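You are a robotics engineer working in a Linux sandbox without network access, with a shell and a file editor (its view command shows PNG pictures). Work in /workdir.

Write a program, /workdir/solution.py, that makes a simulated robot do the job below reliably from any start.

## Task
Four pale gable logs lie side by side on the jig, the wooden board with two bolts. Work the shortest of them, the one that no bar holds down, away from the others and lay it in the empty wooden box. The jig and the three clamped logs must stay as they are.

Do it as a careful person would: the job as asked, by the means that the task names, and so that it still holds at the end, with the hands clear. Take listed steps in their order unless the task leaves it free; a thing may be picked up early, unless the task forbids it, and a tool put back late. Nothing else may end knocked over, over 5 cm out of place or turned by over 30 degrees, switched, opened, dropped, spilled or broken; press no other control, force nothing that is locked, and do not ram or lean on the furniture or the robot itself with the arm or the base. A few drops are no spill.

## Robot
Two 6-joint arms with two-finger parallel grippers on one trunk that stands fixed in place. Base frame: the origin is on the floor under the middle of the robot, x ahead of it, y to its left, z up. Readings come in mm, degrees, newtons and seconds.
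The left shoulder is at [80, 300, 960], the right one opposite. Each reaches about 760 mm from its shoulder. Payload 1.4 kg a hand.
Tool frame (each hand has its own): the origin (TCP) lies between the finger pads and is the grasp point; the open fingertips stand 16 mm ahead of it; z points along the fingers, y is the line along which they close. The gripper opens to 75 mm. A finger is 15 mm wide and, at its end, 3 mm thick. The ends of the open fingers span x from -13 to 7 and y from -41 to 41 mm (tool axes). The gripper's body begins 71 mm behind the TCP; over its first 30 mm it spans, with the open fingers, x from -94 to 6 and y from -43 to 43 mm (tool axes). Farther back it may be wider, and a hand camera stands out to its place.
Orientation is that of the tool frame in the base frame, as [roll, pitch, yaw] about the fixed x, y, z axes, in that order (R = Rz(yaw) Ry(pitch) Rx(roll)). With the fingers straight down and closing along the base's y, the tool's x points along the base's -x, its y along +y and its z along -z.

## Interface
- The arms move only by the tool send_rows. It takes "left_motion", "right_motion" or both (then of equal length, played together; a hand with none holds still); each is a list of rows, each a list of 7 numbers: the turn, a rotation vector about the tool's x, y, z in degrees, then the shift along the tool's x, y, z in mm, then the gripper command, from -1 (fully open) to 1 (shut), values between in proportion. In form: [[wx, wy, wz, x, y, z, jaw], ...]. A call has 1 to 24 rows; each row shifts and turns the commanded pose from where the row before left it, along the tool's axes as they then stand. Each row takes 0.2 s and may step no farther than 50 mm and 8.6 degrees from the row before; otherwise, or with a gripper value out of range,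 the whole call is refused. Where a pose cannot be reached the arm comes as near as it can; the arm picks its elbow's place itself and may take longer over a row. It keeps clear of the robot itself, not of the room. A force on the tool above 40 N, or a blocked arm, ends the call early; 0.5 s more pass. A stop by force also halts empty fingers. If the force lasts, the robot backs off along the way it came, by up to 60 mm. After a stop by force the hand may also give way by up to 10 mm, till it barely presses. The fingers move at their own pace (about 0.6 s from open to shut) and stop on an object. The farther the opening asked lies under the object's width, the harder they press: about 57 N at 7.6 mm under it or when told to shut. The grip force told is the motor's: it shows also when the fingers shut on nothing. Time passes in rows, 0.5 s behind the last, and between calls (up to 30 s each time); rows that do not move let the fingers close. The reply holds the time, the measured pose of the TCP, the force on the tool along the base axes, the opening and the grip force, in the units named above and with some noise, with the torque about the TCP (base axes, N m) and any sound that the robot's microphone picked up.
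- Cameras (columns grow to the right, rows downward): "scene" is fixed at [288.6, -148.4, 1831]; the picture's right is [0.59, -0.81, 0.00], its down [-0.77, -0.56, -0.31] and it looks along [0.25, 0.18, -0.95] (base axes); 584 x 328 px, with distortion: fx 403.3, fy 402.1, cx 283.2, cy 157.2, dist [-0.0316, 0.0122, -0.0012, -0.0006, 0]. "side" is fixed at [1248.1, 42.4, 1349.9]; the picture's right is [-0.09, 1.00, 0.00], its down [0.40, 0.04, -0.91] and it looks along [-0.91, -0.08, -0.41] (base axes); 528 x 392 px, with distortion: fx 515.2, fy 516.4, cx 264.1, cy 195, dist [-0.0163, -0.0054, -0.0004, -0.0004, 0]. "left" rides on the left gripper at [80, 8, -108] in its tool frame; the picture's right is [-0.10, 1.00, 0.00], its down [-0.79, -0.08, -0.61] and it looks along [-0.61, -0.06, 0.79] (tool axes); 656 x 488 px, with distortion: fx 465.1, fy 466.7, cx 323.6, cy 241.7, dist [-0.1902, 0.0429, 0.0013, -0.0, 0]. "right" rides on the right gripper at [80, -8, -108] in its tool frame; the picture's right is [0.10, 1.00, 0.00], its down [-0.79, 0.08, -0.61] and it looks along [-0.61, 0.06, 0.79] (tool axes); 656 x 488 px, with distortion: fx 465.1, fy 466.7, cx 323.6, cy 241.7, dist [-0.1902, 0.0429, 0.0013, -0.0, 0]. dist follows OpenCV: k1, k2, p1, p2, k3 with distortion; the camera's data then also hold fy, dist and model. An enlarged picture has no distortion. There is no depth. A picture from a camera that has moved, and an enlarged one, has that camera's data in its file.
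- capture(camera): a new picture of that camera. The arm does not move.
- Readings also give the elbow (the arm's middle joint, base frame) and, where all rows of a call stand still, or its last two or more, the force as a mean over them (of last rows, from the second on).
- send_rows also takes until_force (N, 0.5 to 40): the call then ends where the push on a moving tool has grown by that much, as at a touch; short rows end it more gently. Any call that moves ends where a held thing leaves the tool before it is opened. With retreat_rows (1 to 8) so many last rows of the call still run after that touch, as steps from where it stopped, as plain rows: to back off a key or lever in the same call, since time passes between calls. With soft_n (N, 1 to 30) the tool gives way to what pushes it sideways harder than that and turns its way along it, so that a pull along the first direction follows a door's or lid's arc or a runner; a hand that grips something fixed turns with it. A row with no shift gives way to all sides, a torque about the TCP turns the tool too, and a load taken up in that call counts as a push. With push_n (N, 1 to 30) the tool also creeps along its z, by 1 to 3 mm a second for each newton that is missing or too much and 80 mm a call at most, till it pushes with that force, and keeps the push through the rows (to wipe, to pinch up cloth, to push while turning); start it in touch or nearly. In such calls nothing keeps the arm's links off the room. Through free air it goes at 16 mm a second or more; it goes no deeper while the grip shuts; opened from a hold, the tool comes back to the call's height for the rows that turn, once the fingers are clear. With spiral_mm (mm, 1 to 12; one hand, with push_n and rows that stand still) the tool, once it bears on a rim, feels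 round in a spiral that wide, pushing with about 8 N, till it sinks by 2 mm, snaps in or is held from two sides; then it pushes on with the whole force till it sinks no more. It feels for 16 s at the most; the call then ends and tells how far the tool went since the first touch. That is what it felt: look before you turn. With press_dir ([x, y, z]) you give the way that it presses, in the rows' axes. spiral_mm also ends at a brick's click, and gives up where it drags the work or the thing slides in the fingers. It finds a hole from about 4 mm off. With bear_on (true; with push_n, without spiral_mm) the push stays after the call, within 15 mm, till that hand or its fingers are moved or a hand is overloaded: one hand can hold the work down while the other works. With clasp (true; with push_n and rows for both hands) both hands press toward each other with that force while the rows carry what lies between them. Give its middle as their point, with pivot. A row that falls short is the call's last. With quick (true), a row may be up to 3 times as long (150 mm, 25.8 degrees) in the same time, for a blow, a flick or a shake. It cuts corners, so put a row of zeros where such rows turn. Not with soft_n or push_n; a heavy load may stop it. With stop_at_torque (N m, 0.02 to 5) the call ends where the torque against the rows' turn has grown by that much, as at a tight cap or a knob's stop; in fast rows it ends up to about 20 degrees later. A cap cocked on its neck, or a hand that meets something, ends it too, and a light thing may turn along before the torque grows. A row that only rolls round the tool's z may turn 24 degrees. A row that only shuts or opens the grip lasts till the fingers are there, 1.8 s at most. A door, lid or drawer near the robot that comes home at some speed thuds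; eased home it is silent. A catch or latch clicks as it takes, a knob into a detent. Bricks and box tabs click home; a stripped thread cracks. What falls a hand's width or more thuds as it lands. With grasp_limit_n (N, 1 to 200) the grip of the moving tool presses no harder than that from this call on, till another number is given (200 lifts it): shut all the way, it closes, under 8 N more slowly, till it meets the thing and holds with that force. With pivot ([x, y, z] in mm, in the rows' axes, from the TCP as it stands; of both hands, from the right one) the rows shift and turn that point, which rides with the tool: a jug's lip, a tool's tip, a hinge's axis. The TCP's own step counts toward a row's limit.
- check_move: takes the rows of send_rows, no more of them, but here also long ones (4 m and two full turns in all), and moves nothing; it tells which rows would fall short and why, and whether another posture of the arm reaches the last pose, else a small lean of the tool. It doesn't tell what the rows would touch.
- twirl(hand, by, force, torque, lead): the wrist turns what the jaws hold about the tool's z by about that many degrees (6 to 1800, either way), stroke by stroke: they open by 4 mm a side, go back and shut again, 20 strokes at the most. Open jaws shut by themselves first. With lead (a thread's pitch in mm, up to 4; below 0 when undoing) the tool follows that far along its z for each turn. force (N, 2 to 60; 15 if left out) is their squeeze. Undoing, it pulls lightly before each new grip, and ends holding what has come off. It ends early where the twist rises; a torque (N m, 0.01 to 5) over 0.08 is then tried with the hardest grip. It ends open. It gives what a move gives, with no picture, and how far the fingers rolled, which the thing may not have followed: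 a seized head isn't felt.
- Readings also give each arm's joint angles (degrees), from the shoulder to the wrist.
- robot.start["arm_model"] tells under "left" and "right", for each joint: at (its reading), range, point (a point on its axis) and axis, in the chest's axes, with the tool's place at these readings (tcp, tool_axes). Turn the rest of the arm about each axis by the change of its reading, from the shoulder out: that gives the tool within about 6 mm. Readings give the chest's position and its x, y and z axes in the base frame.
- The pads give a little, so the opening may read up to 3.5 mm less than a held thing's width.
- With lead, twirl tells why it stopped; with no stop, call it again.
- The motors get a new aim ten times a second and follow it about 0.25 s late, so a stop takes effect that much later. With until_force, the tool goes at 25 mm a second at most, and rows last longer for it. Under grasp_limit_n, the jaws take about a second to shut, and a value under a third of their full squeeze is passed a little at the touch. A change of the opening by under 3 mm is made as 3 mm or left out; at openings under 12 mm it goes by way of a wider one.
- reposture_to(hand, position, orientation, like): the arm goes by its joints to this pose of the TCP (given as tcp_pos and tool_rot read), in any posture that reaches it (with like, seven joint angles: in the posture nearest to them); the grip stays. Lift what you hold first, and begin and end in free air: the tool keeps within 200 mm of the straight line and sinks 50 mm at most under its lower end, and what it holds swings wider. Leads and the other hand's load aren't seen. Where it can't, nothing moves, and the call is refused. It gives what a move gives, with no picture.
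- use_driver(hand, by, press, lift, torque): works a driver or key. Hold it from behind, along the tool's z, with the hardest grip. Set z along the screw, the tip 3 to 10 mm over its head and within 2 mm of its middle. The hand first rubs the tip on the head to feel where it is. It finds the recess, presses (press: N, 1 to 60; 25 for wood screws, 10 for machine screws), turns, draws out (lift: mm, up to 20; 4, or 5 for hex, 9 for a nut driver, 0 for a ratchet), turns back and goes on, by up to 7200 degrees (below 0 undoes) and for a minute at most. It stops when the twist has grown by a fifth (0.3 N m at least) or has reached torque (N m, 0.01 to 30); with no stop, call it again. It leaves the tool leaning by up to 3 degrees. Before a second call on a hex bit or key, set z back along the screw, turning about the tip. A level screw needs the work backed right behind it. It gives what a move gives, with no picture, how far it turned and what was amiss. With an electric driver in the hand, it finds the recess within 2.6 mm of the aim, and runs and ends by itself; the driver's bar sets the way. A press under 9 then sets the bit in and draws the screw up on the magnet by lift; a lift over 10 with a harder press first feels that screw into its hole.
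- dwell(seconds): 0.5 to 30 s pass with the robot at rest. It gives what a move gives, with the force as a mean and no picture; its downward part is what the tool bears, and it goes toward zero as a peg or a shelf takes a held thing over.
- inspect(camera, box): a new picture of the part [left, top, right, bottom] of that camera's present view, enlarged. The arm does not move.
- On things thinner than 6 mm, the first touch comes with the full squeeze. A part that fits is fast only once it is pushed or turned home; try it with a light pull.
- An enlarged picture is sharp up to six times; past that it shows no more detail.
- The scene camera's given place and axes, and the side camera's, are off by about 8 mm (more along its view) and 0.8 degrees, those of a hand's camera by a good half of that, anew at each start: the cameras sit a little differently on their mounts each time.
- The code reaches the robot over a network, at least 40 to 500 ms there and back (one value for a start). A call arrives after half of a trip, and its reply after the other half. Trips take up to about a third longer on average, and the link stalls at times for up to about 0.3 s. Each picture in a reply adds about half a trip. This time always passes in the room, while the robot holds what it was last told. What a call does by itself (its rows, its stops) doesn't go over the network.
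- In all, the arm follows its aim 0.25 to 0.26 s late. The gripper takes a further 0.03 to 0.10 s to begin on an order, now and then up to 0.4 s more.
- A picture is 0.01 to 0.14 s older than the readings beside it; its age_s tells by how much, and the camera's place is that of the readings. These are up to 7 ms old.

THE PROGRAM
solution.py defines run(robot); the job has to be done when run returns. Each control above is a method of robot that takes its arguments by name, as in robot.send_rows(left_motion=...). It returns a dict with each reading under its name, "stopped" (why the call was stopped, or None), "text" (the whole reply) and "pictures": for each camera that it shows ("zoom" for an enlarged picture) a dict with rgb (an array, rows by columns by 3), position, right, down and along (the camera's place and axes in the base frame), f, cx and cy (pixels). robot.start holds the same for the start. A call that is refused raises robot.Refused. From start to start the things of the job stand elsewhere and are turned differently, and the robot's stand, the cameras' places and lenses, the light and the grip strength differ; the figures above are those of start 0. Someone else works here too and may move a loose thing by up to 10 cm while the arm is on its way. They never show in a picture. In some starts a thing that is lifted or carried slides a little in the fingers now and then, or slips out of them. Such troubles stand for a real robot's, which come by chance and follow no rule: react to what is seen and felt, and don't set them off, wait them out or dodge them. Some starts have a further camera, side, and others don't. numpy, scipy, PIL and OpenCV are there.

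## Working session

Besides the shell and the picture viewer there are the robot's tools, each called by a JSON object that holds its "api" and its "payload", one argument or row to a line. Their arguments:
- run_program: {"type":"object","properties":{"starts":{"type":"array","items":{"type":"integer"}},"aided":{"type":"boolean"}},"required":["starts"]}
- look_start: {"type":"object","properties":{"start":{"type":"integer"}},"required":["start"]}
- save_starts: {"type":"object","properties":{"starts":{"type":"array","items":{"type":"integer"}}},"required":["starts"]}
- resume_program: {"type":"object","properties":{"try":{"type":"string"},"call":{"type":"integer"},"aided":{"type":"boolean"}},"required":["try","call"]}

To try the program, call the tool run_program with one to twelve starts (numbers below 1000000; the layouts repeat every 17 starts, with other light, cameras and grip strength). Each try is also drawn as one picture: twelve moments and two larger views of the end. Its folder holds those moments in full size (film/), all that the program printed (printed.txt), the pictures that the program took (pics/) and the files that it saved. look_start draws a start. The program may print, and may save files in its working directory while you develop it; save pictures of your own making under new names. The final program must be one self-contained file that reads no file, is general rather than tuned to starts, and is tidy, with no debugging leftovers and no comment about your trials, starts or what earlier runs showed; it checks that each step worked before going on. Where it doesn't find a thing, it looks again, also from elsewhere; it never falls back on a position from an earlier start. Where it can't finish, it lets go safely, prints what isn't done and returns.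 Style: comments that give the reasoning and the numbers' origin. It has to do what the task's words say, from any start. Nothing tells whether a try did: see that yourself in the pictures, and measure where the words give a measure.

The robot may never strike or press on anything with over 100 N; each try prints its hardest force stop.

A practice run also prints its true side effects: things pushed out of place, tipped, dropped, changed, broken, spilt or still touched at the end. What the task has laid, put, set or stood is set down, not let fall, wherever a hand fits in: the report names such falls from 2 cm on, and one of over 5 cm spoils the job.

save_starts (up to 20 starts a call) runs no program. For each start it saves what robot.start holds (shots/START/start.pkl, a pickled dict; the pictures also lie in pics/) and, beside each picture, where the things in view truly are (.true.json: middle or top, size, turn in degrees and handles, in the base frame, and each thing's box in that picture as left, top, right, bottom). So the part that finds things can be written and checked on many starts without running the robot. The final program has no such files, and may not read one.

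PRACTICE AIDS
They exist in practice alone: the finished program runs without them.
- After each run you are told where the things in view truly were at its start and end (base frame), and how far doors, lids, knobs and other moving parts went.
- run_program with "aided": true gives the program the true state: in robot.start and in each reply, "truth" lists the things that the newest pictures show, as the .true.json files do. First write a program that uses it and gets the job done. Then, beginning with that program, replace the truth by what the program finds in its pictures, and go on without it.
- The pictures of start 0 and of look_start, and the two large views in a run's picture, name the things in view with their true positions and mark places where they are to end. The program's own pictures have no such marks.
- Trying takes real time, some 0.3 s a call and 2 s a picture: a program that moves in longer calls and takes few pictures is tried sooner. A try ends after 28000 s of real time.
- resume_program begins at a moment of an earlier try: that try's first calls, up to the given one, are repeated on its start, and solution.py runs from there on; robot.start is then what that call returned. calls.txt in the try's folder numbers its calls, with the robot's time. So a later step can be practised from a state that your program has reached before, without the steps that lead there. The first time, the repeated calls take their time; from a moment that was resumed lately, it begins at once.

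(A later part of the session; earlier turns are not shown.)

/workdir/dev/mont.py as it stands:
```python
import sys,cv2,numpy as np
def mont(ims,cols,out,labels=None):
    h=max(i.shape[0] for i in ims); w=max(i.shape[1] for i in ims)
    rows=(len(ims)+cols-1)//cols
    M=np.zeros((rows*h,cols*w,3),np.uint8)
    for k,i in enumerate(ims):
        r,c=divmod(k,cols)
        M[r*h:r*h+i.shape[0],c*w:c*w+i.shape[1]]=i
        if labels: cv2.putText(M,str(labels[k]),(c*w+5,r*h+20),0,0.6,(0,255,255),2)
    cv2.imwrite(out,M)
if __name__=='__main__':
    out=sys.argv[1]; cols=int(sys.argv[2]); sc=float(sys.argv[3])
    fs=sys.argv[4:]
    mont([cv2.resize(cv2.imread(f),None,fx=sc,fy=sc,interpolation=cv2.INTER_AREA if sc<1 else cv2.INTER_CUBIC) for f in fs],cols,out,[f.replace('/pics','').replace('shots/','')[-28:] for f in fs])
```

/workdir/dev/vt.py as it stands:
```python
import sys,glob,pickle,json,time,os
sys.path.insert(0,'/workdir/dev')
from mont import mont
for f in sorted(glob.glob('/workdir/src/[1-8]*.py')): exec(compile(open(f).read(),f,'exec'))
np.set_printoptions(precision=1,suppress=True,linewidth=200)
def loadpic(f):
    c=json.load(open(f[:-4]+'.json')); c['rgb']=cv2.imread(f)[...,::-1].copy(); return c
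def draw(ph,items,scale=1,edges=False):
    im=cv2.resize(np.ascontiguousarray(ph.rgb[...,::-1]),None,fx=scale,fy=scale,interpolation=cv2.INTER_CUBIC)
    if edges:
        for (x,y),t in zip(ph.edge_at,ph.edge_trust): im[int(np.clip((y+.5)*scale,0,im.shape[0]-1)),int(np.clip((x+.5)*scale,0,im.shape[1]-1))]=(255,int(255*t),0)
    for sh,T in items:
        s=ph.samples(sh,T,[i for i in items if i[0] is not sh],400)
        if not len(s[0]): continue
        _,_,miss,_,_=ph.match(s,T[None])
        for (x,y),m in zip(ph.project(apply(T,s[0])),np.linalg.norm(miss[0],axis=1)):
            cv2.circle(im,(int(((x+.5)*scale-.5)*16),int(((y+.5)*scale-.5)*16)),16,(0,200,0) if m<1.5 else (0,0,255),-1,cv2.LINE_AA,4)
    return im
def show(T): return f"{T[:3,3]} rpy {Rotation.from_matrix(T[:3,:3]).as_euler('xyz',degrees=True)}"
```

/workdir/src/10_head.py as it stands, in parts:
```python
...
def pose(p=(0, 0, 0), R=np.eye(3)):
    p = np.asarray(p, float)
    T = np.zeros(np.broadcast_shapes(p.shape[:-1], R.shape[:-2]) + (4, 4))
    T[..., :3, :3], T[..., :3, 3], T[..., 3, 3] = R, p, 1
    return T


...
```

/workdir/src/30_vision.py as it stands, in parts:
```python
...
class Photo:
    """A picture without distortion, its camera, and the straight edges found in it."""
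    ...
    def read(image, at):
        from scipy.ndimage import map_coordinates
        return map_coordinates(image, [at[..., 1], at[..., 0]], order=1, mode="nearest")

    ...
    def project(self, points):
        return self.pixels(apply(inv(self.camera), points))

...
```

{"api": "run_program", "payload": {
  "starts": [1,4,5,10,13,15],
  "aided": true
}}

```text
start 1: the program ran to its end; ended at 23 s after 25 calls; force stops 0; side effects: none; picture: runs/005_start1/film.png
truly, at the start (base frame, mm): shortest gable log middle [536.0, 221.0, 887.0], turned -60.0 degrees; kit box top [501.0, -151.0, 875.0], turned 84.0 degrees; short gable log middle [552.0, 231.0, 888.0], turned -60.0 degrees; long gable log middle [569.0, 241.0, 890.0], turned -60.0 degrees; longest gable log middle [586.0, 251.0, 891.0], turned -60.0 degrees; long hold-down bar middle [609.0, 247.0, 906.0], turned -33.0 degrees; left wing nut middle [611.0, 245.0, 921.0], turned -90.0 degrees; small parts jig middle [617.0, 280.0, 905.0], turned -90.0 degrees; kit box middle [501.0, -151.0, 900.0], turned 84.0 degrees; heel block middle [615.0, 121.0, 893.0], turned -60.0 degrees; heel block middle [667.0, 211.0, 897.0], turned -120.0 degrees; eraser middle [735.0, 440.0, 876.0], turned -102.0 degrees; sanding block middle [750.0, -320.0, 885.0], turned -82.0 degrees
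truly, at the end (base frame, mm): shortest gable log middle [536.0, 221.0, 887.0], turned -60.0 degrees; kit box top [501.0, -151.0, 875.0], turned 84.0 degrees; short gable log middle [552.0, 231.0, 888.0], turned -60.0 degrees; long gable log middle [569.0, 241.0, 890.0], turned -60.0 degrees; longest gable log middle [586.0, 251.0, 891.0], turned -60.0 degrees; left wing nut middle [611.0, 245.0, 921.0], turned -90.0 degrees; long hold-down bar middle [609.0, 247.0, 906.0], turned -33.0 degrees; small parts jig middle [617.0, 280.0, 905.0], turned -90.0 degrees; heel block middle [667.0, 211.0, 897.0], turned -120.0 degrees; kit box middle [501.0, -151.0, 900.0], turned 84.0 degrees; heel block middle [615.0, 121.0, 893.0], turned -60.0 degrees; eraser middle [735.0, 440.0, 876.0], turned -102.0 degrees
left to [310. 370. 990.] at [312.1 369.6 988. ] err [ 2.1 -0.4 -2. ] [ 0.5 -0.   0.2] F [5.5, 0.3, 2.1] w 74.9 None 1.6 [-14.8, -2.1, 0.0, 103.9, 68.1, 89.7, -4.6]
right to [ 310. -370.  990.] at [ 309.4 -368.9  986.4] err [-0.6  1.1 -3.6] [ 0.1  0.8 -0.1] F [0.8, 0.6, -2.2] w 74.9 None 3.0 [-15.1, -1.8, 0.0, 104.1, 68.6, 89.2, -4.9]
left to [312.1 369.6 988. ] at [311.5 369.  988.1] err [-0.6 -0.6  0.1] [-0.3  0.1  0. ] F [2.7, -0.2, 0.5] w 0.0 None 5.3 [-15.0, -2.1, 0.0, 103.9, 68.3, 89.4, -4.7]
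left to [311.5 369.  988.1] at [311.5 368.8 988.1] err [ 0.  -0.2  0. ] [0. 0. 0.] F [1.7, 0.1, 0.1] w 38.0 None 7.1 [-14.9, -2.1, 0.0, 103.9, 68.3, 89.4, -4.7]
left to [311.5 368.8 988.1] at [311.5 369.  988. ] err [ 0.   0.2 -0.1] [0. 0. 0.] F [1.2, 0.7, 0.2] w 74.9 None 8.8 [-15.0, -2.1, 0.0, 103.9, 68.2, 89.4, -4.7]
right to [ 309.4 -368.9  986.4] at [ 309.6 -368.9  987.4] err [0.2 0.  1. ] [-0.1 -0.3 -0. ] F [-0.3, -0.4, -1.4] w 0.0 None 10.7 [-15.1, -2.1, 0.0, 104.0, 68.5, 89.3, -4.9]
right to [ 309.6 -368.9  987.4] at [ 309.7 -368.9  987.8] err [0.1 0.  0.4] [-0.  -0.1 -0. ] F [0.6, 0.5, -0.5] w 38.0 None 12.4 [-15.1, -2.2, 0.0, 104.0, 68.5, 89.3, -4.9]
right to [ 309.7 -368.9  987.8] at [ 309.1 -368.6  988. ] err [-0.6  0.3  0.2] [ 0.2  0.1 -0.1] F [-0.2, 0.5, -1.8] w 74.9 None 14.1 [-15.2, -2.2, 0.0, 104.0, 68.8, 89.1, -4.9]
left to [430. 290. 990.] at [426.7 291.5 994. ] err [-3.3  1.5  4. ] [-0.1 -0.4  0.5] F [-7.0, 0.7, -3.6] w 0.0 None 15.8 [1.3, 16.6, 0.0, 81.6, 67.2, 85.3, -17.6]
left to [461. 341. 955.] at [461.9 338.5 954.6] err [ 0.9 -2.5 -0.4] [ 0.2  0.  -0.5] F [-8.3, -1.0, -1.3] w 0.0 None 17.6 [-5.5, 27.8, 0.0, 74.5, 71.5, 76.5, -65.2]
left to [531.  230.  948.4] at [529.2 233.  950.7] err [-1.8  3.   2.3] [ 0.2 -0.2 -0.3] F [-8.8, 1.1, -1.3] w 0.0 None 19.1 [2.4, 33.0, 0.0, 70.3, 56.8, 61.9, -53.0]
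left to [532.4 227.5 944.2] at [532.2 226.9 943.8] err [-0.2 -0.6 -0.4] [-0.2  0.4  0.1] F [-9.7, 1.4, -2.3] w 0.0 None 20.0 [3.0, 34.1, 0.0, 70.4, 55.6, 61.8, -51.6]
left to [ 400.  330. 1000.] at [405.  326.8 993.8] err [ 5.  -3.2 -6.2] [-0.6  0.1 -0.6] F [5.1, 0.3, 1.0] w 0.0 None 22.6 [-4.7, 12.2, 0.0, 87.2, 65.8, 88.1, -4.9]

start 4: the program ran to its end; ended at 34 s after 25 calls; force stops 0; side effects: none; picture: runs/005_start4/film.png
truly, at the start (base frame, mm): shortest gable log middle [586.0, 221.0, 887.0], turned -60.0 degrees; kit box top [614.0, -109.0, 875.0], turned -125.0 degrees; short gable log middle [602.0, 231.0, 888.0], turned -60.0 degrees; long gable log middle [619.0, 241.0, 890.0], turned -60.0 degrees; longest gable log middle [636.0, 251.0, 891.0], turned -60.0 degrees; long hold-down bar middle [659.0, 247.0, 906.0], turned -33.0 degrees; left wing nut middle [661.0, 245.0, 921.0], turned -90.0 degrees; small parts jig middle [667.0, 280.0, 905.0], turned -90.0 degrees; kit box middle [614.0, -109.0, 900.0], turned -125.0 degrees; heel block middle [665.0, 121.0, 893.0], turned -60.0 degrees; heel block middle [717.0, 211.0, 897.0], turned -120.0 degrees; sanding block middle [800.0, -320.0, 885.0], turned -82.0 degrees; eraser middle [785.0, 440.0, 876.0], turned -102.0 degrees; pine offcut middle [791.0, -140.0, 877.0], turned -133.0 degrees; pine offcut middle [800.0, -95.0, 877.0], turned -9.0 degrees
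truly, at the end (base frame, mm): shortest gable log middle [586.0, 221.0, 887.0], turned -60.0 degrees; kit box top [614.0, -109.0, 875.0], turned -125.0 degrees; short gable log middle [602.0, 231.0, 888.0], turned -60.0 degrees; long gable log middle [619.0, 241.0, 890.0], turned -60.0 degrees; longest gable log middle [636.0, 251.0, 891.0], turned -60.0 degrees; left wing nut middle [661.0, 245.0, 921.0], turned -90.0 degrees; long hold-down bar middle [659.0, 247.0, 906.0], turned -33.0 degrees; small parts jig middle [667.0, 280.0, 905.0], turned -90.0 degrees; heel block middle [665.0, 121.0, 893.0], turned -60.0 degrees; heel block middle [717.0, 211.0, 897.0], turned -120.0 degrees; kit box middle [614.0, -109.0, 900.0], turned -125.0 degrees; eraser middle [785.0, 440.0, 876.0], turned -102.0 degrees
left to [310. 370. 990.] at [313.4 371.3 988.2] err [ 3.4  1.3 -1.8] [0.2 0.1 0. ] F [3.9, 0.2, 1.5] w 75.0 None 1.9 [-15.3, -1.5, 0.0, 103.3, 68.3, 89.3, -5.2]
right to [ 310. -370.  990.] at [ 310.8 -369.2  988.2] err [ 0.8  0.8 -1.8] [-0.4  0.3 -0.2] F [2.6, 0.6, 0.4] w 75.0 None 3.8 [-14.9, -2.1, 0.0, 103.9, 68.4, 89.6, -4.7]
left to [313.4 371.3 988.2] at [313.3 370.9 988.2] err [-0.1 -0.4  0. ] [ 0.   0.  -0.1] F [2.2, 0.3, -0.3] w 0.0 None 8.4 [-15.2, -1.5, 0.0, 103.4, 68.3, 89.3, -5.2]
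left to [313.3 370.9 988.2] at [313.2 371.1 988.2] err [-0.1  0.2  0. ] [0. 0. 0.] F [3.0, 0.8, 0.7] w 38.0 None 11.1 [-15.2, -1.6, 0.0, 103.4, 68.3, 89.3, -5.2]
left to [313.2 371.1 988.2] at [313.1 370.9 988.2] err [-0.1 -0.2  0. ] [0. 0. 0.] F [3.0, 0.7, 1.0] w 75.0 None 13.7 [-15.2, -1.6, 0.0, 103.4, 68.3, 89.3, -5.2]
right to [ 310.8 -369.2  988.2] at [ 310.4 -369.6  988.3] err [-0.4 -0.4  0.1] [ 0.2 -0.   0.1] F [1.1, 0.0, -0.2] w 0.0 None 16.5 [-15.1, -2.2, 0.0, 103.9, 68.5, 89.4, -5.0]
right to [ 310.4 -369.6  988.3] at [ 310.3 -369.7  988.3] err [-0.1 -0.1  0. ] [ 0.2 -0.1 -0.1] F [2.5, 0.5, 0.6] w 38.0 None 19.1 [-15.3, -2.2, 0.0, 103.9, 68.5, 89.1, -5.1]
right to [ 310.3 -369.7  988.3] at [ 310.3 -369.5  988.3] err [0.  0.2 0. ] [0.  0.1 0.1] F [1.2, -0.3, -0.6] w 75.0 None 21.6 [-15.2, -2.2, 0.0, 103.9, 68.5, 89.1, -5.1]
left to [430. 290. 990.] at [425.8 292.4 991.3] err [-4.2  2.4  1.3] [-0.  -0.4  0.5] F [-7.2, -0.3, -4.6] w 0.0 None 24.2 [1.1, 16.3, 0.0, 82.5, 66.5, 85.3, -17.8]
left to [511. 341. 955.] at [511.4 337.8 959. ] err [ 0.4 -3.2  4. ] [ 0.4 -0.1 -0.2] F [-12.2, -2.2, -4.2] w 0.0 None 26.5 [-4.7, 41.9, 0.0, 51.0, 80.5, 76.9, -64.2]
left to [581.  230.  948.4] at [578.4 233.  948.3] err [-2.6  3.  -0.1] [-0.   0.1 -0.2] F [-13.9, 0.3, -3.6] w 0.0 None 28.9 [2.1, 48.7, 0.0, 44.4, 67.3, 61.6, -53.1]
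left to [582.4 227.5 944.2] at [584.9 226.1 944.9] err [ 2.5 -1.4  0.7] [-0.2 -0.2 -0.3] F [-10.4, 1.0, -2.8] w 0.0 None 30.1 [2.8, 50.5, 0.0, 42.3, 67.0, 61.6, -52.4]
left to [ 400.  330. 1000.] at [404.4 324.8 994.1] err [ 4.4 -5.2 -5.9] [-0.3  0.7 -0.5] F [-0.2, -1.0, -1.7] w 0.0 None 33.8 [-4.2, 12.5, 0.0, 86.6, 66.7, 88.6, -4.5]

start 5: the program ran to its end; ended at 22 s after 25 calls; force stops 0; side effects: none; picture: runs/005_start5/film.png
truly, at the start (base frame, mm): shortest gable log middle [536.0, 171.0, 887.0], turned -60.0 degrees; kit box top [552.0, -136.0, 875.0], turned -66.0 degrees; short gable log middle [552.0, 181.0, 888.0], turned -60.0 degrees; long gable log middle [569.0, 191.0, 890.0], turned -60.0 degrees; longest gable log middle [586.0, 201.0, 891.0], turned -60.0 degrees; kit box middle [552.0, -136.0, 900.0], turned -66.0 degrees; small parts jig middle [617.0, 230.0, 905.0], turned -90.0 degrees; long hold-down bar middle [609.0, 197.0, 906.0], turned -33.0 degrees; left wing nut middle [611.0, 195.0, 921.0], turned -90.0 degrees; heel block middle [667.0, 161.0, 897.0], turned -120.0 degrees; heel block middle [615.0, 71.0, 893.0], turned -60.0 degrees; sanding block middle [750.0, -370.0, 885.0], turned -82.0 degrees; pine offcut middle [741.0, -190.0, 877.0], turned -133.0 degrees; pine offcut middle [750.0, -145.0, 877.0], turned -9.0 degrees; pine offcut middle [744.0, -100.0, 877.0], turned -125.0 degrees; left cupboard door middle [510.0, -252.0, 461.0], turned to 0.0 degrees (shut 0.0, open 110.0)
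truly, at the end (base frame, mm): shortest gable log middle [536.0, 171.0, 887.0], turned -60.0 degrees; kit box top [552.0, -136.0, 875.0], turned -66.0 degrees; short gable log middle [552.0, 181.0, 888.0], turned -60.0 degrees; long gable log middle [569.0, 191.0, 890.0], turned -60.0 degrees; longest gable log middle [586.0, 201.0, 891.0], turned -60.0 degrees; left wing nut middle [611.0, 195.0, 921.0], turned -90.0 degrees; long hold-down bar middle [609.0, 197.0, 906.0], turned -33.0 degrees; small parts jig middle [617.0, 230.0, 905.0], turned -90.0 degrees; heel block middle [667.0, 161.0, 897.0], turned -120.0 degrees; heel block middle [615.0, 71.0, 893.0], turned -60.0 degrees; kit box middle [552.0, -136.0, 900.0], turned -66.0 degrees
truly, parts that move: left cupboard door turns from 0 (shut) to 110 (open) degrees: 0 at the start, 0 to 0 on the way, 0 at the end
left to [310. 370. 990.] at [313.2 373.3 990.2] err [3.2 3.3 0.2] [ 0.4 -0.  -0. ] F [5.7, -0.4, 2.9] w 75.0 None 1.6 [-15.6, -1.6, 0.0, 103.0, 68.5, 89.3, -5.7]
right to [ 310. -370.  990.] at [ 311.8 -371.2  988.2] err [ 1.8 -1.2 -1.8] [-0.   0.4 -0.1] F [3.0, 0.6, 0.1] w 75.0 None 3.1 [-15.4, -1.6, 0.0, 103.4, 68.6, 89.2, -5.3]
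left to [313.2 373.3 990.2] at [310.3 372.7 989.5] err [-2.9 -0.6 -0.7] [-0.4  0.3  0.1] F [1.5, -0.6, 0.7] w 0.0 None 5.3 [-15.8, -1.9, 0.0, 103.5, 68.8, 89.1, -5.7]
left to [310.3 372.7 989.5] at [310.3 372.8 989.5] err [0.  0.1 0. ] [0. 0. 0.] F [1.8, 0.0, 0.9] w 38.0 None 7.0 [-15.9, -1.9, 0.0, 103.5, 68.8, 89.1, -5.7]
left to [310.3 372.8 989.5] at [310.3 372.9 989.5] err [0.  0.1 0. ] [0. 0. 0.] F [1.3, 0.7, 0.9] w 75.0 None 8.7 [-15.9, -1.9, 0.0, 103.5, 68.8, 89.1, -5.7]
right to [ 311.8 -371.2  988.2] at [ 311.3 -370.9  988.9] err [-0.5  0.3  0.7] [-0.1 -0.1  0.1] F [0.1, -0.1, -1.0] w 0.0 None 10.5 [-15.3, -1.8, 0.0, 103.5, 68.6, 89.3, -5.2]
right to [ 311.3 -370.9  988.9] at [ 311.3 -370.8  988.9] err [0.  0.1 0. ] [0. 0. 0.] F [1.0, -1.5, -0.9] w 38.0 None 12.2 [-15.3, -1.8, 0.0, 103.5, 68.6, 89.3, -5.2]
right to [ 311.3 -370.8  988.9] at [ 311.3 -370.8  988.9] err [0. 0. 0.] [0. 0. 0.] F [0.4, 0.0, 1.1] w 75.0 None 13.9 [-15.3, -1.8, 0.0, 103.5, 68.6, 89.3, -5.2]
left to [430. 290. 990.] at [428.5 288.9 995.6] err [-1.5 -1.1  5.6] [ 0.3 -0.6  0.5] F [-8.1, 0.3, -4.0] w 0.0 None 15.5 [1.8, 16.8, 0.0, 81.0, 67.2, 85.8, -17.2]
left to [461. 291. 955.] at [461.8 288.4 952.9] err [ 0.8 -2.6 -2.1] [-0.  -0.1 -0.4] F [4.9, -0.4, 2.1] w 0.0 None 17.3 [1.6, 26.7, 0.0, 76.6, 68.7, 77.2, -57.9]
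left to [531.  180.  948.4] at [529.5 183.5 948.1] err [-1.5  3.5 -0.3] [ 0.   0.3 -0.4] F [-7.9, 1.1, -2.0] w 0.0 None 18.8 [8.7, 33.9, 0.0, 69.8, 53.9, 64.0, -46.4]
left to [532.4 177.5 944.2] at [534.2 176.8 945.3] err [ 1.8 -0.7  1.1] [-0.3 -0.  -0. ] F [6.1, 0.2, 2.4] w 0.0 None 19.5 [9.3, 34.6, 0.0, 69.5, 52.5, 64.1, -45.2]
left to [ 400.  330. 1000.] at [402.3 326.8 996.3] err [ 2.3 -3.2 -3.7] [-0.1  0.3 -0.5] F [5.6, 0.1, 1.8] w 0.0 None 22.0 [-4.5, 11.8, 0.0, 87.1, 66.5, 88.6, -4.9]

start 10: the program ran to its end; ended at 23 s after 25 calls; force stops 0; side effects: none; picture: runs/005_start10/film.png
truly, at the start (base frame, mm): shortest gable log middle [586.0, 171.0, 887.0], turned -60.0 degrees; kit box top [641.0, -127.0, 875.0], turned 77.0 degrees; short gable log middle [602.0, 181.0, 888.0], turned -60.0 degrees; long gable log middle [619.0, 191.0, 890.0], turned -60.0 degrees; longest gable log middle [636.0, 201.0, 891.0], turned -60.0 degrees; long hold-down bar middle [659.0, 197.0, 906.0], turned -33.0 degrees; small parts jig middle [667.0, 230.0, 905.0], turned -90.0 degrees; left wing nut middle [661.0, 195.0, 921.0], turned -90.0 degrees; kit box middle [641.0, -127.0, 900.0], turned 77.0 degrees; heel block middle [717.0, 161.0, 897.0], turned -120.0 degrees; heel block middle [665.0, 71.0, 893.0], turned -60.0 degrees; sanding block middle [800.0, -370.0, 885.0], turned -82.0 degrees; pine offcut middle [791.0, -190.0, 877.0], turned -133.0 degrees; pine offcut middle [800.0, -145.0, 877.0], turned -9.0 degrees; pine offcut middle [794.0, -100.0, 877.0], turned -125.0 degrees
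truly, at the end (base frame, mm): shortest gable log middle [586.0, 171.0, 887.0], turned -60.0 degrees; kit box top [641.0, -127.0, 875.0], turned 77.0 degrees; short gable log middle [602.0, 181.0, 888.0], turned -60.0 degrees; long gable log middle [619.0, 191.0, 890.0], turned -60.0 degrees; longest gable log middle [636.0, 201.0, 891.0], turned -60.0 degrees; left wing nut middle [661.0, 195.0, 921.0], turned -90.0 degrees; long hold-down bar middle [659.0, 197.0, 906.0], turned -33.0 degrees; small parts jig middle [667.0, 230.0, 905.0], turned -90.0 degrees; heel block middle [717.0, 161.0, 897.0], turned -120.0 degrees; heel block middle [665.0, 71.0, 893.0], turned -60.0 degrees; kit box middle [641.0, -127.0, 900.0], turned 77.0 degrees
left to [310. 370. 990.] at [315.1 370.  990. ] err [5.1 0.  0. ] [ 0.2 -0.1  0.2] F [5.7, -0.9, 2.2] w 75.0 None 1.6 [-15.0, -1.4, 0.0, 102.8, 68.5, 89.3, -4.8]
right to [ 310. -370.  990.] at [ 310.3 -369.   988.1] err [ 0.3  1.  -1.9] [-0.2  0.3 -0.2] F [2.3, 0.2, -0.3] w 75.0 None 3.2 [-15.0, -2.1, 0.0, 104.0, 68.4, 89.4, -4.8]
left to [315.1 370.  990. ] at [314.5 370.3 990.2] err [-0.6  0.3  0.2] [-0.2 -0.  -0. ] F [2.1, 0.0, 0.8] w 0.0 None 5.4 [-15.2, -1.5, 0.0, 102.8, 68.6, 89.2, -4.9]
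left to [314.5 370.3 990.2] at [314.5 370.3 990.2] err [0. 0. 0.] [0.  0.  0.1] F [2.5, 0.4, 1.1] w 38.1 None 7.1 [-15.2, -1.5, 0.0, 102.8, 68.6, 89.1, -4.9]
left to [314.5 370.3 990.2] at [314.4 370.3 990.2] err [-0.1  0.   0. ] [0. 0. 0.] F [2.2, 0.2, 1.0] w 75.0 None 8.8 [-15.2, -1.5, 0.0, 102.8, 68.6, 89.1, -4.9]
right to [ 310.3 -369.   988.1] at [ 309.2 -368.5  988.3] err [-1.1  0.5  0.2] [ 0.2 -0.   0. ] F [1.3, -0.6, -0.3] w 0.0 None 11.1 [-15.0, -2.3, 0.0, 104.0, 68.7, 89.3, -4.9]
right to [ 309.2 -368.5  988.3] at [ 309.1 -369.   988.3] err [-0.1 -0.5  0. ] [ 0.1 -0.   0. ] F [1.9, 0.9, -0.4] w 38.1 None 12.8 [-15.2, -2.3, 0.0, 104.0, 68.7, 89.2, -5.0]
right to [ 309.1 -369.   988.3] at [ 308.7 -368.6  988.6] err [-0.4  0.4  0.3] [-0.1  0.1  0.1] F [2.8, -0.3, 1.3] w 75.0 None 14.6 [-15.1, -2.4, 0.0, 104.0, 68.8, 89.2, -5.0]
left to [430. 290. 990.] at [421.9 290.1 989.2] err [-8.1  0.1 -0.8] [ 0.1 -0.1  0.6] F [-6.7, 0.4, -3.4] w 0.0 None 16.3 [1.6, 15.6, 0.0, 83.9, 66.0, 85.5, -17.3]
left to [511. 291. 955.] at [513.2 287.5 958.9] err [ 2.2 -3.5  3.9] [ 0.1 -0.4 -0.6] F [-1.0, 0.1, 0.5] w 0.0 None 18.3 [1.6, 41.0, 0.0, 52.5, 78.2, 77.3, -58.1]
left to [581.  180.  948.4] at [582.5 182.8 951. ] err [1.5 2.8 2.6] [-0.1  0.1 -0.4] F [8.3, -1.0, 1.9] w 0.0 None 19.9 [7.8, 51.2, 0.0, 39.5, 67.0, 63.6, -47.3]
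left to [582.4 177.5 944.2] at [580.7 176.4 932. ] err [ -1.7  -1.1 -12.2] [-0.2  1.5 -0. ] F [12.2, -0.1, 2.8] w 0.0 None 20.7 [8.5, 51.4, 0.0, 43.5, 63.8, 63.7, -46.0]
left to [ 400.  330. 1000.] at [399.2 327.4 999.2] err [-0.8 -2.6 -0.8] [-0.1 -0.9 -0.5] F [6.6, 0.0, 1.6] w 0.0 None 23.2 [-4.7, 9.9, 0.0, 88.7, 65.5, 88.4, -5.1]

start 13: the program ran to its end; ended at 24 s after 25 calls; force stops 0; side effects: none; picture: runs/005_start13/film.png
truly, at the start (base frame, mm): shortest gable log middle [536.0, 171.0, 887.0], turned -60.0 degrees; kit box top [546.0, -120.0, 875.0], turned 106.0 degrees; short gable log middle [552.0, 181.0, 888.0], turned -60.0 degrees; long gable log middle [569.0, 191.0, 890.0], turned -60.0 degrees; longest gable log middle [586.0, 201.0, 891.0], turned -60.0 degrees; small parts jig middle [617.0, 230.0, 905.0], turned -90.0 degrees; kit box middle [546.0, -120.0, 900.0], turned 106.0 degrees; long hold-down bar middle [609.0, 197.0, 906.0], turned -33.0 degrees; left wing nut middle [611.0, 195.0, 921.0], turned -90.0 degrees; heel block middle [667.0, 161.0, 897.0], turned -120.0 degrees; heel block middle [615.0, 71.0, 893.0], turned -60.0 degrees; eraser middle [735.0, 390.0, 876.0], turned -102.0 degrees; sanding block middle [750.0, -370.0, 885.0], turned -82.0 degrees; pine offcut middle [741.0, -190.0, 877.0], turned -133.0 degrees; pine offcut middle [750.0, -145.0, 877.0], turned -9.0 degrees; pine offcut middle [744.0, -100.0, 877.0], turned -125.0 degrees
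truly, at the end (base frame, mm): shortest gable log middle [536.0, 171.0, 887.0], turned -60.0 degrees; kit box top [546.0, -120.0, 875.0], turned 106.0 degrees; short gable log middle [552.0, 181.0, 888.0], turned -60.0 degrees; long gable log middle [569.0, 191.0, 890.0], turned -60.0 degrees; longest gable log middle [586.0, 201.0, 891.0], turned -60.0 degrees; left wing nut middle [611.0, 195.0, 921.0], turned -90.0 degrees; long hold-down bar middle [609.0, 197.0, 906.0], turned -33.0 degrees; small parts jig middle [617.0, 230.0, 905.0], turned -90.0 degrees; heel block middle [667.0, 161.0, 897.0], turned -120.0 degrees; heel block middle [615.0, 71.0, 893.0], turned -60.0 degrees; eraser middle [735.0, 390.0, 876.0], turned -102.0 degrees; kit box middle [546.0, -120.0, 900.0], turned 106.0 degrees
left to [310. 370. 990.] at [313.2 370.  988.8] err [ 3.2  0.  -1.2] [0.3 0.1 0.4] F [3.3, 0.2, 0.8] w 75.0 None 1.6 [-15.0, -1.7, 0.0, 103.4, 68.3, 89.5, -4.7]
right to [ 310. -370.  990.] at [ 313.2 -369.5  988.2] err [ 3.2  0.5 -1.8] [-0.5 -0.1 -0.3] F [2.2, 1.9, -0.4] w 75.0 None 3.2 [-14.8, -1.9, 0.0, 103.7, 68.0, 89.6, -4.6]
left to [313.2 370.  988.8] at [312.2 369.7 989. ] err [-1.  -0.3  0.2] [-0.1 -0.1 -0.3] F [2.5, 0.6, 1.4] w 0.0 None 5.7 [-15.1, -2.0, 0.0, 103.6, 68.3, 89.3, -5.0]
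left to [312.2 369.7 989. ] at [312.2 369.6 989. ] err [ 0.  -0.1  0. ] [0. 0. 0.] F [2.4, 2.0, 0.6] w 38.0 None 7.5 [-15.1, -2.0, 0.0, 103.6, 68.3, 89.3, -5.0]
left to [312.2 369.6 989. ] at [312.  369.7 988.8] err [-0.2  0.1 -0.2] [0. 0. 0.] F [2.0, 1.1, 1.5] w 75.0 None 9.2 [-15.1, -2.0, 0.0, 103.7, 68.3, 89.3, -5.0]
right to [ 313.2 -369.5  988.2] at [ 311.3 -369.6  988.2] err [-1.9 -0.1  0. ] [0.3 0.1 0.3] F [2.9, -0.6, 1.4] w 0.0 None 11.4 [-15.1, -2.2, 0.0, 103.9, 68.2, 89.3, -5.0]
right to [ 311.3 -369.6  988.2] at [ 311.3 -369.8  988.2] err [ 0.  -0.2  0. ] [0. 0. 0.] F [1.0, -0.8, 1.1] w 38.0 None 13.2 [-15.1, -2.2, 0.0, 103.9, 68.3, 89.4, -5.0]
right to [ 311.3 -369.8  988.2] at [ 311.2 -369.9  988.2] err [-0.1 -0.1  0. ] [-0.1  0.  -0. ] F [1.8, 0.1, -0.6] w 75.0 None 15.2 [-15.1, -2.2, 0.0, 103.9, 68.3, 89.4, -5.0]
left to [430. 290. 990.] at [426.6 289.7 992.6] err [-3.4 -0.3  2.6] [-0.1 -0.1  0.5] F [-7.3, 0.5, -4.3] w 0.0 None 17.0 [1.6, 16.9, 0.0, 81.5, 67.3, 85.3, -17.4]
left to [461. 291. 955.] at [461.2 291.2 955.1] err [0.2 0.2 0.1] [ 0.  -0.1 -0.4] F [-8.9, -0.4, -3.0] w 0.0 None 18.8 [1.2, 26.7, 0.0, 76.0, 69.4, 77.2, -58.3]
left to [531.  180.  948.4] at [529.5 181.7 949.8] err [-1.5  1.7  1.4] [ 0.1 -0.  -0.3] F [3.6, 0.4, 1.8] w 0.0 None 20.6 [8.9, 33.6, 0.0, 70.0, 53.6, 64.2, -46.2]
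left to [532.4 177.5 944.2] at [531.4 177.3 946.4] err [-1.  -0.2  2.2] [-0.2  0.1 -0.1] F [-5.6, 1.8, -1.2] w 0.0 None 21.4 [9.4, 34.1, 0.0, 70.0, 52.7, 64.2, -45.3]
left to [ 400.  330. 1000.] at [404.6 326.4 990.2] err [ 4.6 -3.6 -9.8] [-0.4  0.6 -0.2] F [-1.6, -0.9, -1.8] w 0.0 None 23.9 [-4.5, 12.5, 0.0, 87.6, 65.6, 88.4, -4.5]

start 15: the program ran to its end; ended at 28 s after 25 calls; force stops 0; side effects: none; picture: runs/005_start15/film.png
truly, at the start (base frame, mm): shortest gable log middle [586.0, 121.0, 887.0], turned -60.0 degrees; kit box top [585.0, -218.0, 875.0], turned -95.0 degrees; kit box middle [585.0, -218.0, 900.0], turned -95.0 degrees; short gable log middle [602.0, 131.0, 888.0], turned -60.0 degrees; long gable log middle [619.0, 141.0, 890.0], turned -60.0 degrees; longest gable log middle [636.0, 151.0, 891.0], turned -60.0 degrees; small parts jig middle [667.0, 180.0, 905.0], turned -90.0 degrees; long hold-down bar middle [659.0, 147.0, 906.0], turned -33.0 degrees; left wing nut middle [661.0, 145.0, 921.0], turned -90.0 degrees; heel block middle [717.0, 111.0, 897.0], turned -120.0 degrees; heel block middle [665.0, 21.0, 893.0], turned -60.0 degrees; pine offcut middle [791.0, -240.0, 877.0], turned -133.0 degrees; pine offcut middle [800.0, -195.0, 877.0], turned -9.0 degrees; sanding block middle [800.0, -420.0, 885.0], turned -82.0 degrees; pine offcut middle [794.0, -150.0, 877.0], turned -125.0 degrees
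truly, at the end (base frame, mm): shortest gable log middle [586.0, 121.0, 887.0], turned -60.0 degrees; kit box top [585.0, -218.0, 875.0], turned -95.0 degrees; short gable log middle [602.0, 131.0, 888.0], turned -60.0 degrees; long gable log middle [619.0, 141.0, 890.0], turned -60.0 degrees; longest gable log middle [636.0, 151.0, 891.0], turned -60.0 degrees; left wing nut middle [661.0, 145.0, 921.0], turned -90.0 degrees; long hold-down bar middle [659.0, 147.0, 906.0], turned -33.0 degrees; small parts jig middle [667.0, 180.0, 905.0], turned -90.0 degrees; kit box middle [585.0, -218.0, 900.0], turned -95.0 degrees; heel block middle [717.0, 111.0, 897.0], turned -120.0 degrees; heel block middle [665.0, 21.0, 893.0], turned -60.0 degrees
left to [310. 370. 990.] at [311.1 371.  987.8] err [ 1.1  1.  -2.2] [ 0.3 -0.  -0. ] F [4.4, -0.2, 2.5] w 74.9 None 1.7 [-15.3, -2.2, 0.0, 104.1, 68.0, 89.4, -5.3]
right to [ 310. -370.  990.] at [ 311.6 -368.8  988. ] err [ 1.6  1.2 -2. ] [-0.3  0.6 -0.1] F [-0.2, 1.5, -1.2] w 74.9 None 3.4 [-14.8, -1.7, 0.0, 103.5, 68.7, 89.6, -4.7]
left to [311.1 371.  987.8] at [309.8 370.6 988.2] err [-1.3 -0.4  0.4] [-0.1  0.2 -0. ] F [3.6, 0.3, 0.4] w 0.0 None 6.8 [-15.3, -2.3, 0.0, 104.1, 68.3, 89.3, -5.4]
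left to [309.8 370.6 988.2] at [309.6 370.5 988.1] err [-0.2 -0.1 -0.1] [0.1 0.  0. ] F [0.0, -0.8, -0.2] w 37.9 None 8.9 [-15.3, -2.3, 0.0, 104.1, 68.3, 89.3, -5.4]
left to [309.6 370.5 988.1] at [309.5 370.9 988.2] err [-0.1  0.4  0.1] [-0.2 -0.  -0. ] F [2.5, -0.9, -0.4] w 74.9 None 11.1 [-15.5, -2.3, 0.0, 104.1, 68.3, 89.1, -5.5]
right to [ 311.6 -368.8  988. ] at [ 311.1 -368.9  989.4] err [-0.5 -0.1  1.4] [ 0.2 -0.3 -0.1] F [1.6, 0.1, 0.4] w 0.0 None 13.4 [-15.0, -2.0, 0.0, 103.5, 68.7, 89.3, -4.7]
right to [ 311.1 -368.9  989.4] at [ 311.  -369.   989.4] err [-0.1 -0.1  0. ] [0.  0.1 0. ] F [0.8, 0.5, -1.5] w 37.9 None 15.7 [-15.0, -2.0, 0.0, 103.5, 68.8, 89.3, -4.7]
right to [ 311.  -369.   989.4] at [ 311.1 -368.8  989.4] err [0.1 0.2 0. ] [0.  0.  0.1] F [-0.7, 0.1, -1.9] w 74.9 None 17.8 [-14.9, -1.9, 0.0, 103.5, 68.8, 89.3, -4.7]
left to [430. 290. 990.] at [428.8 291.5 993.8] err [-1.2  1.5  3.8] [-0.  -0.4  0.6] F [-7.7, -0.3, -3.8] w 0.0 None 19.9 [1.3, 17.0, 0.0, 81.1, 67.1, 85.3, -17.5]
left to [511. 241. 955.] at [511.3 241.2 957. ] err [0.3 0.2 2. ] [ 0.  -0.1 -0.2] F [-10.8, 1.7, -4.5] w 0.0 None 21.9 [7.4, 41.3, 0.0, 52.5, 77.0, 78.2, -51.8]
left to [581.  130.  948.4] at [581.1 129.8 947.4] err [ 0.1 -0.2 -1. ] [ 0.1 -0.1 -0.2] F [-12.8, 3.0, -3.2] w 0.0 None 24.0 [13.8, 52.9, 0.0, 37.7, 64.4, 66.3, -41.0]
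left to [582.4 127.5 944.2] at [582.5 126.9 945.1] err [ 0.1 -0.6  0.9] [ 0.  -0.1 -0. ] F [-4.5, 1.7, -2.0] w 0.0 None 24.9 [14.1, 53.6, 0.0, 36.8, 64.4, 66.3, -40.6]
left to [ 400.  330. 1000.] at [402.9 325.7 992.6] err [ 2.9 -4.3 -7.4] [-0.2  0.8 -0.7] F [-0.4, -0.5, -0.7] w 0.0 None 27.9 [-4.3, 12.3, 0.0, 87.3, 66.3, 88.6, -4.8]
```

```bash
cd /workdir; ls runs/005_start10/pics | grep png | tr '\n' ' '; cat > dev/t5.py <<'E'
exec(open('dev/vt.py').read())
def mount(side):
    s=1 if side=='left' else -1
    return s
def toolcam(rep,side):
    T=pose(rep[side+'_tcp_pos'],Rotation.from_euler('xyz',rep[side+'_tool_rot'],degrees=True).as_matrix())
    c=rep['pictures'][side]; return inv(T)@pose(c['position'],np.array([c[k] for k in('right','down','along')]).T)
M={}
for side in('left','right'):
    M[side]=np.mean([toolcam(pickle.load(open(f'shots/{s}/start.pkl','rb')),side) for s in range(17)],0)
    print(np.array2string(M[side],precision=4))
pickle.dump(M,open('dev/mount.pkl','wb'))
fs=sorted(glob.glob('runs/005_start13/pics/*left.png'))[1:4]+sorted(glob.glob('runs/005_start13/pics/*right.png'))[1:4]
ims=[]
for f,w in zip(fs,[0,38,75]*2):
    ph=Photo(loadpic(f)); side='left' if 'left' in f else 'right'
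    ph.camera=pose(M[side][:3,3],Rotation.from_matrix(M[side][:3,:3]).as_matrix())
    ph.rgb=(255*(ph.rgb/255.)**.5).astype(np.uint8)
    im=draw(ph,[])
    for s in(-1,1):
        P=np.array([[-50,0,-40],[-4,0,16],[5,0,16],[5,2.5,16],[8,7,-6],[12,28,-46],[12,31,-57]],float); P[:,1]=s*(P[:,1]+w/2)
        cv2.polylines(im,[np.int32(ph.project(P))],False,(0,0,255),1)
    ims.append(im)
mont(ims,3,'dev/m1.png')
E
python3 dev/t5.py
```

```text
000_left.png 000_right.png 000_scene.png 000_side.png 003_scene.png 004_zoom.png 005_zoom.png 006_zoom.png 008_left.png 010_left.png 013_left.png 015_right.png 017_right.png 020_right.png 023_left.png 027_left.png [[  -0.0972   -0.7873   -0.6089   79.5738]
 [   0.9953   -0.0766   -0.0598    7.459 ]
 [   0.0004   -0.6118    0.791  -107.5994]
 [   0.        0.        0.        1.    ]]
[[   0.0977   -0.7873   -0.6088   79.9822]
 [   0.9952    0.0775    0.0594   -7.8435]
 [   0.0004   -0.6117    0.7911 -108.8156]
 [   0.        0.        0.        1.    ]]
```

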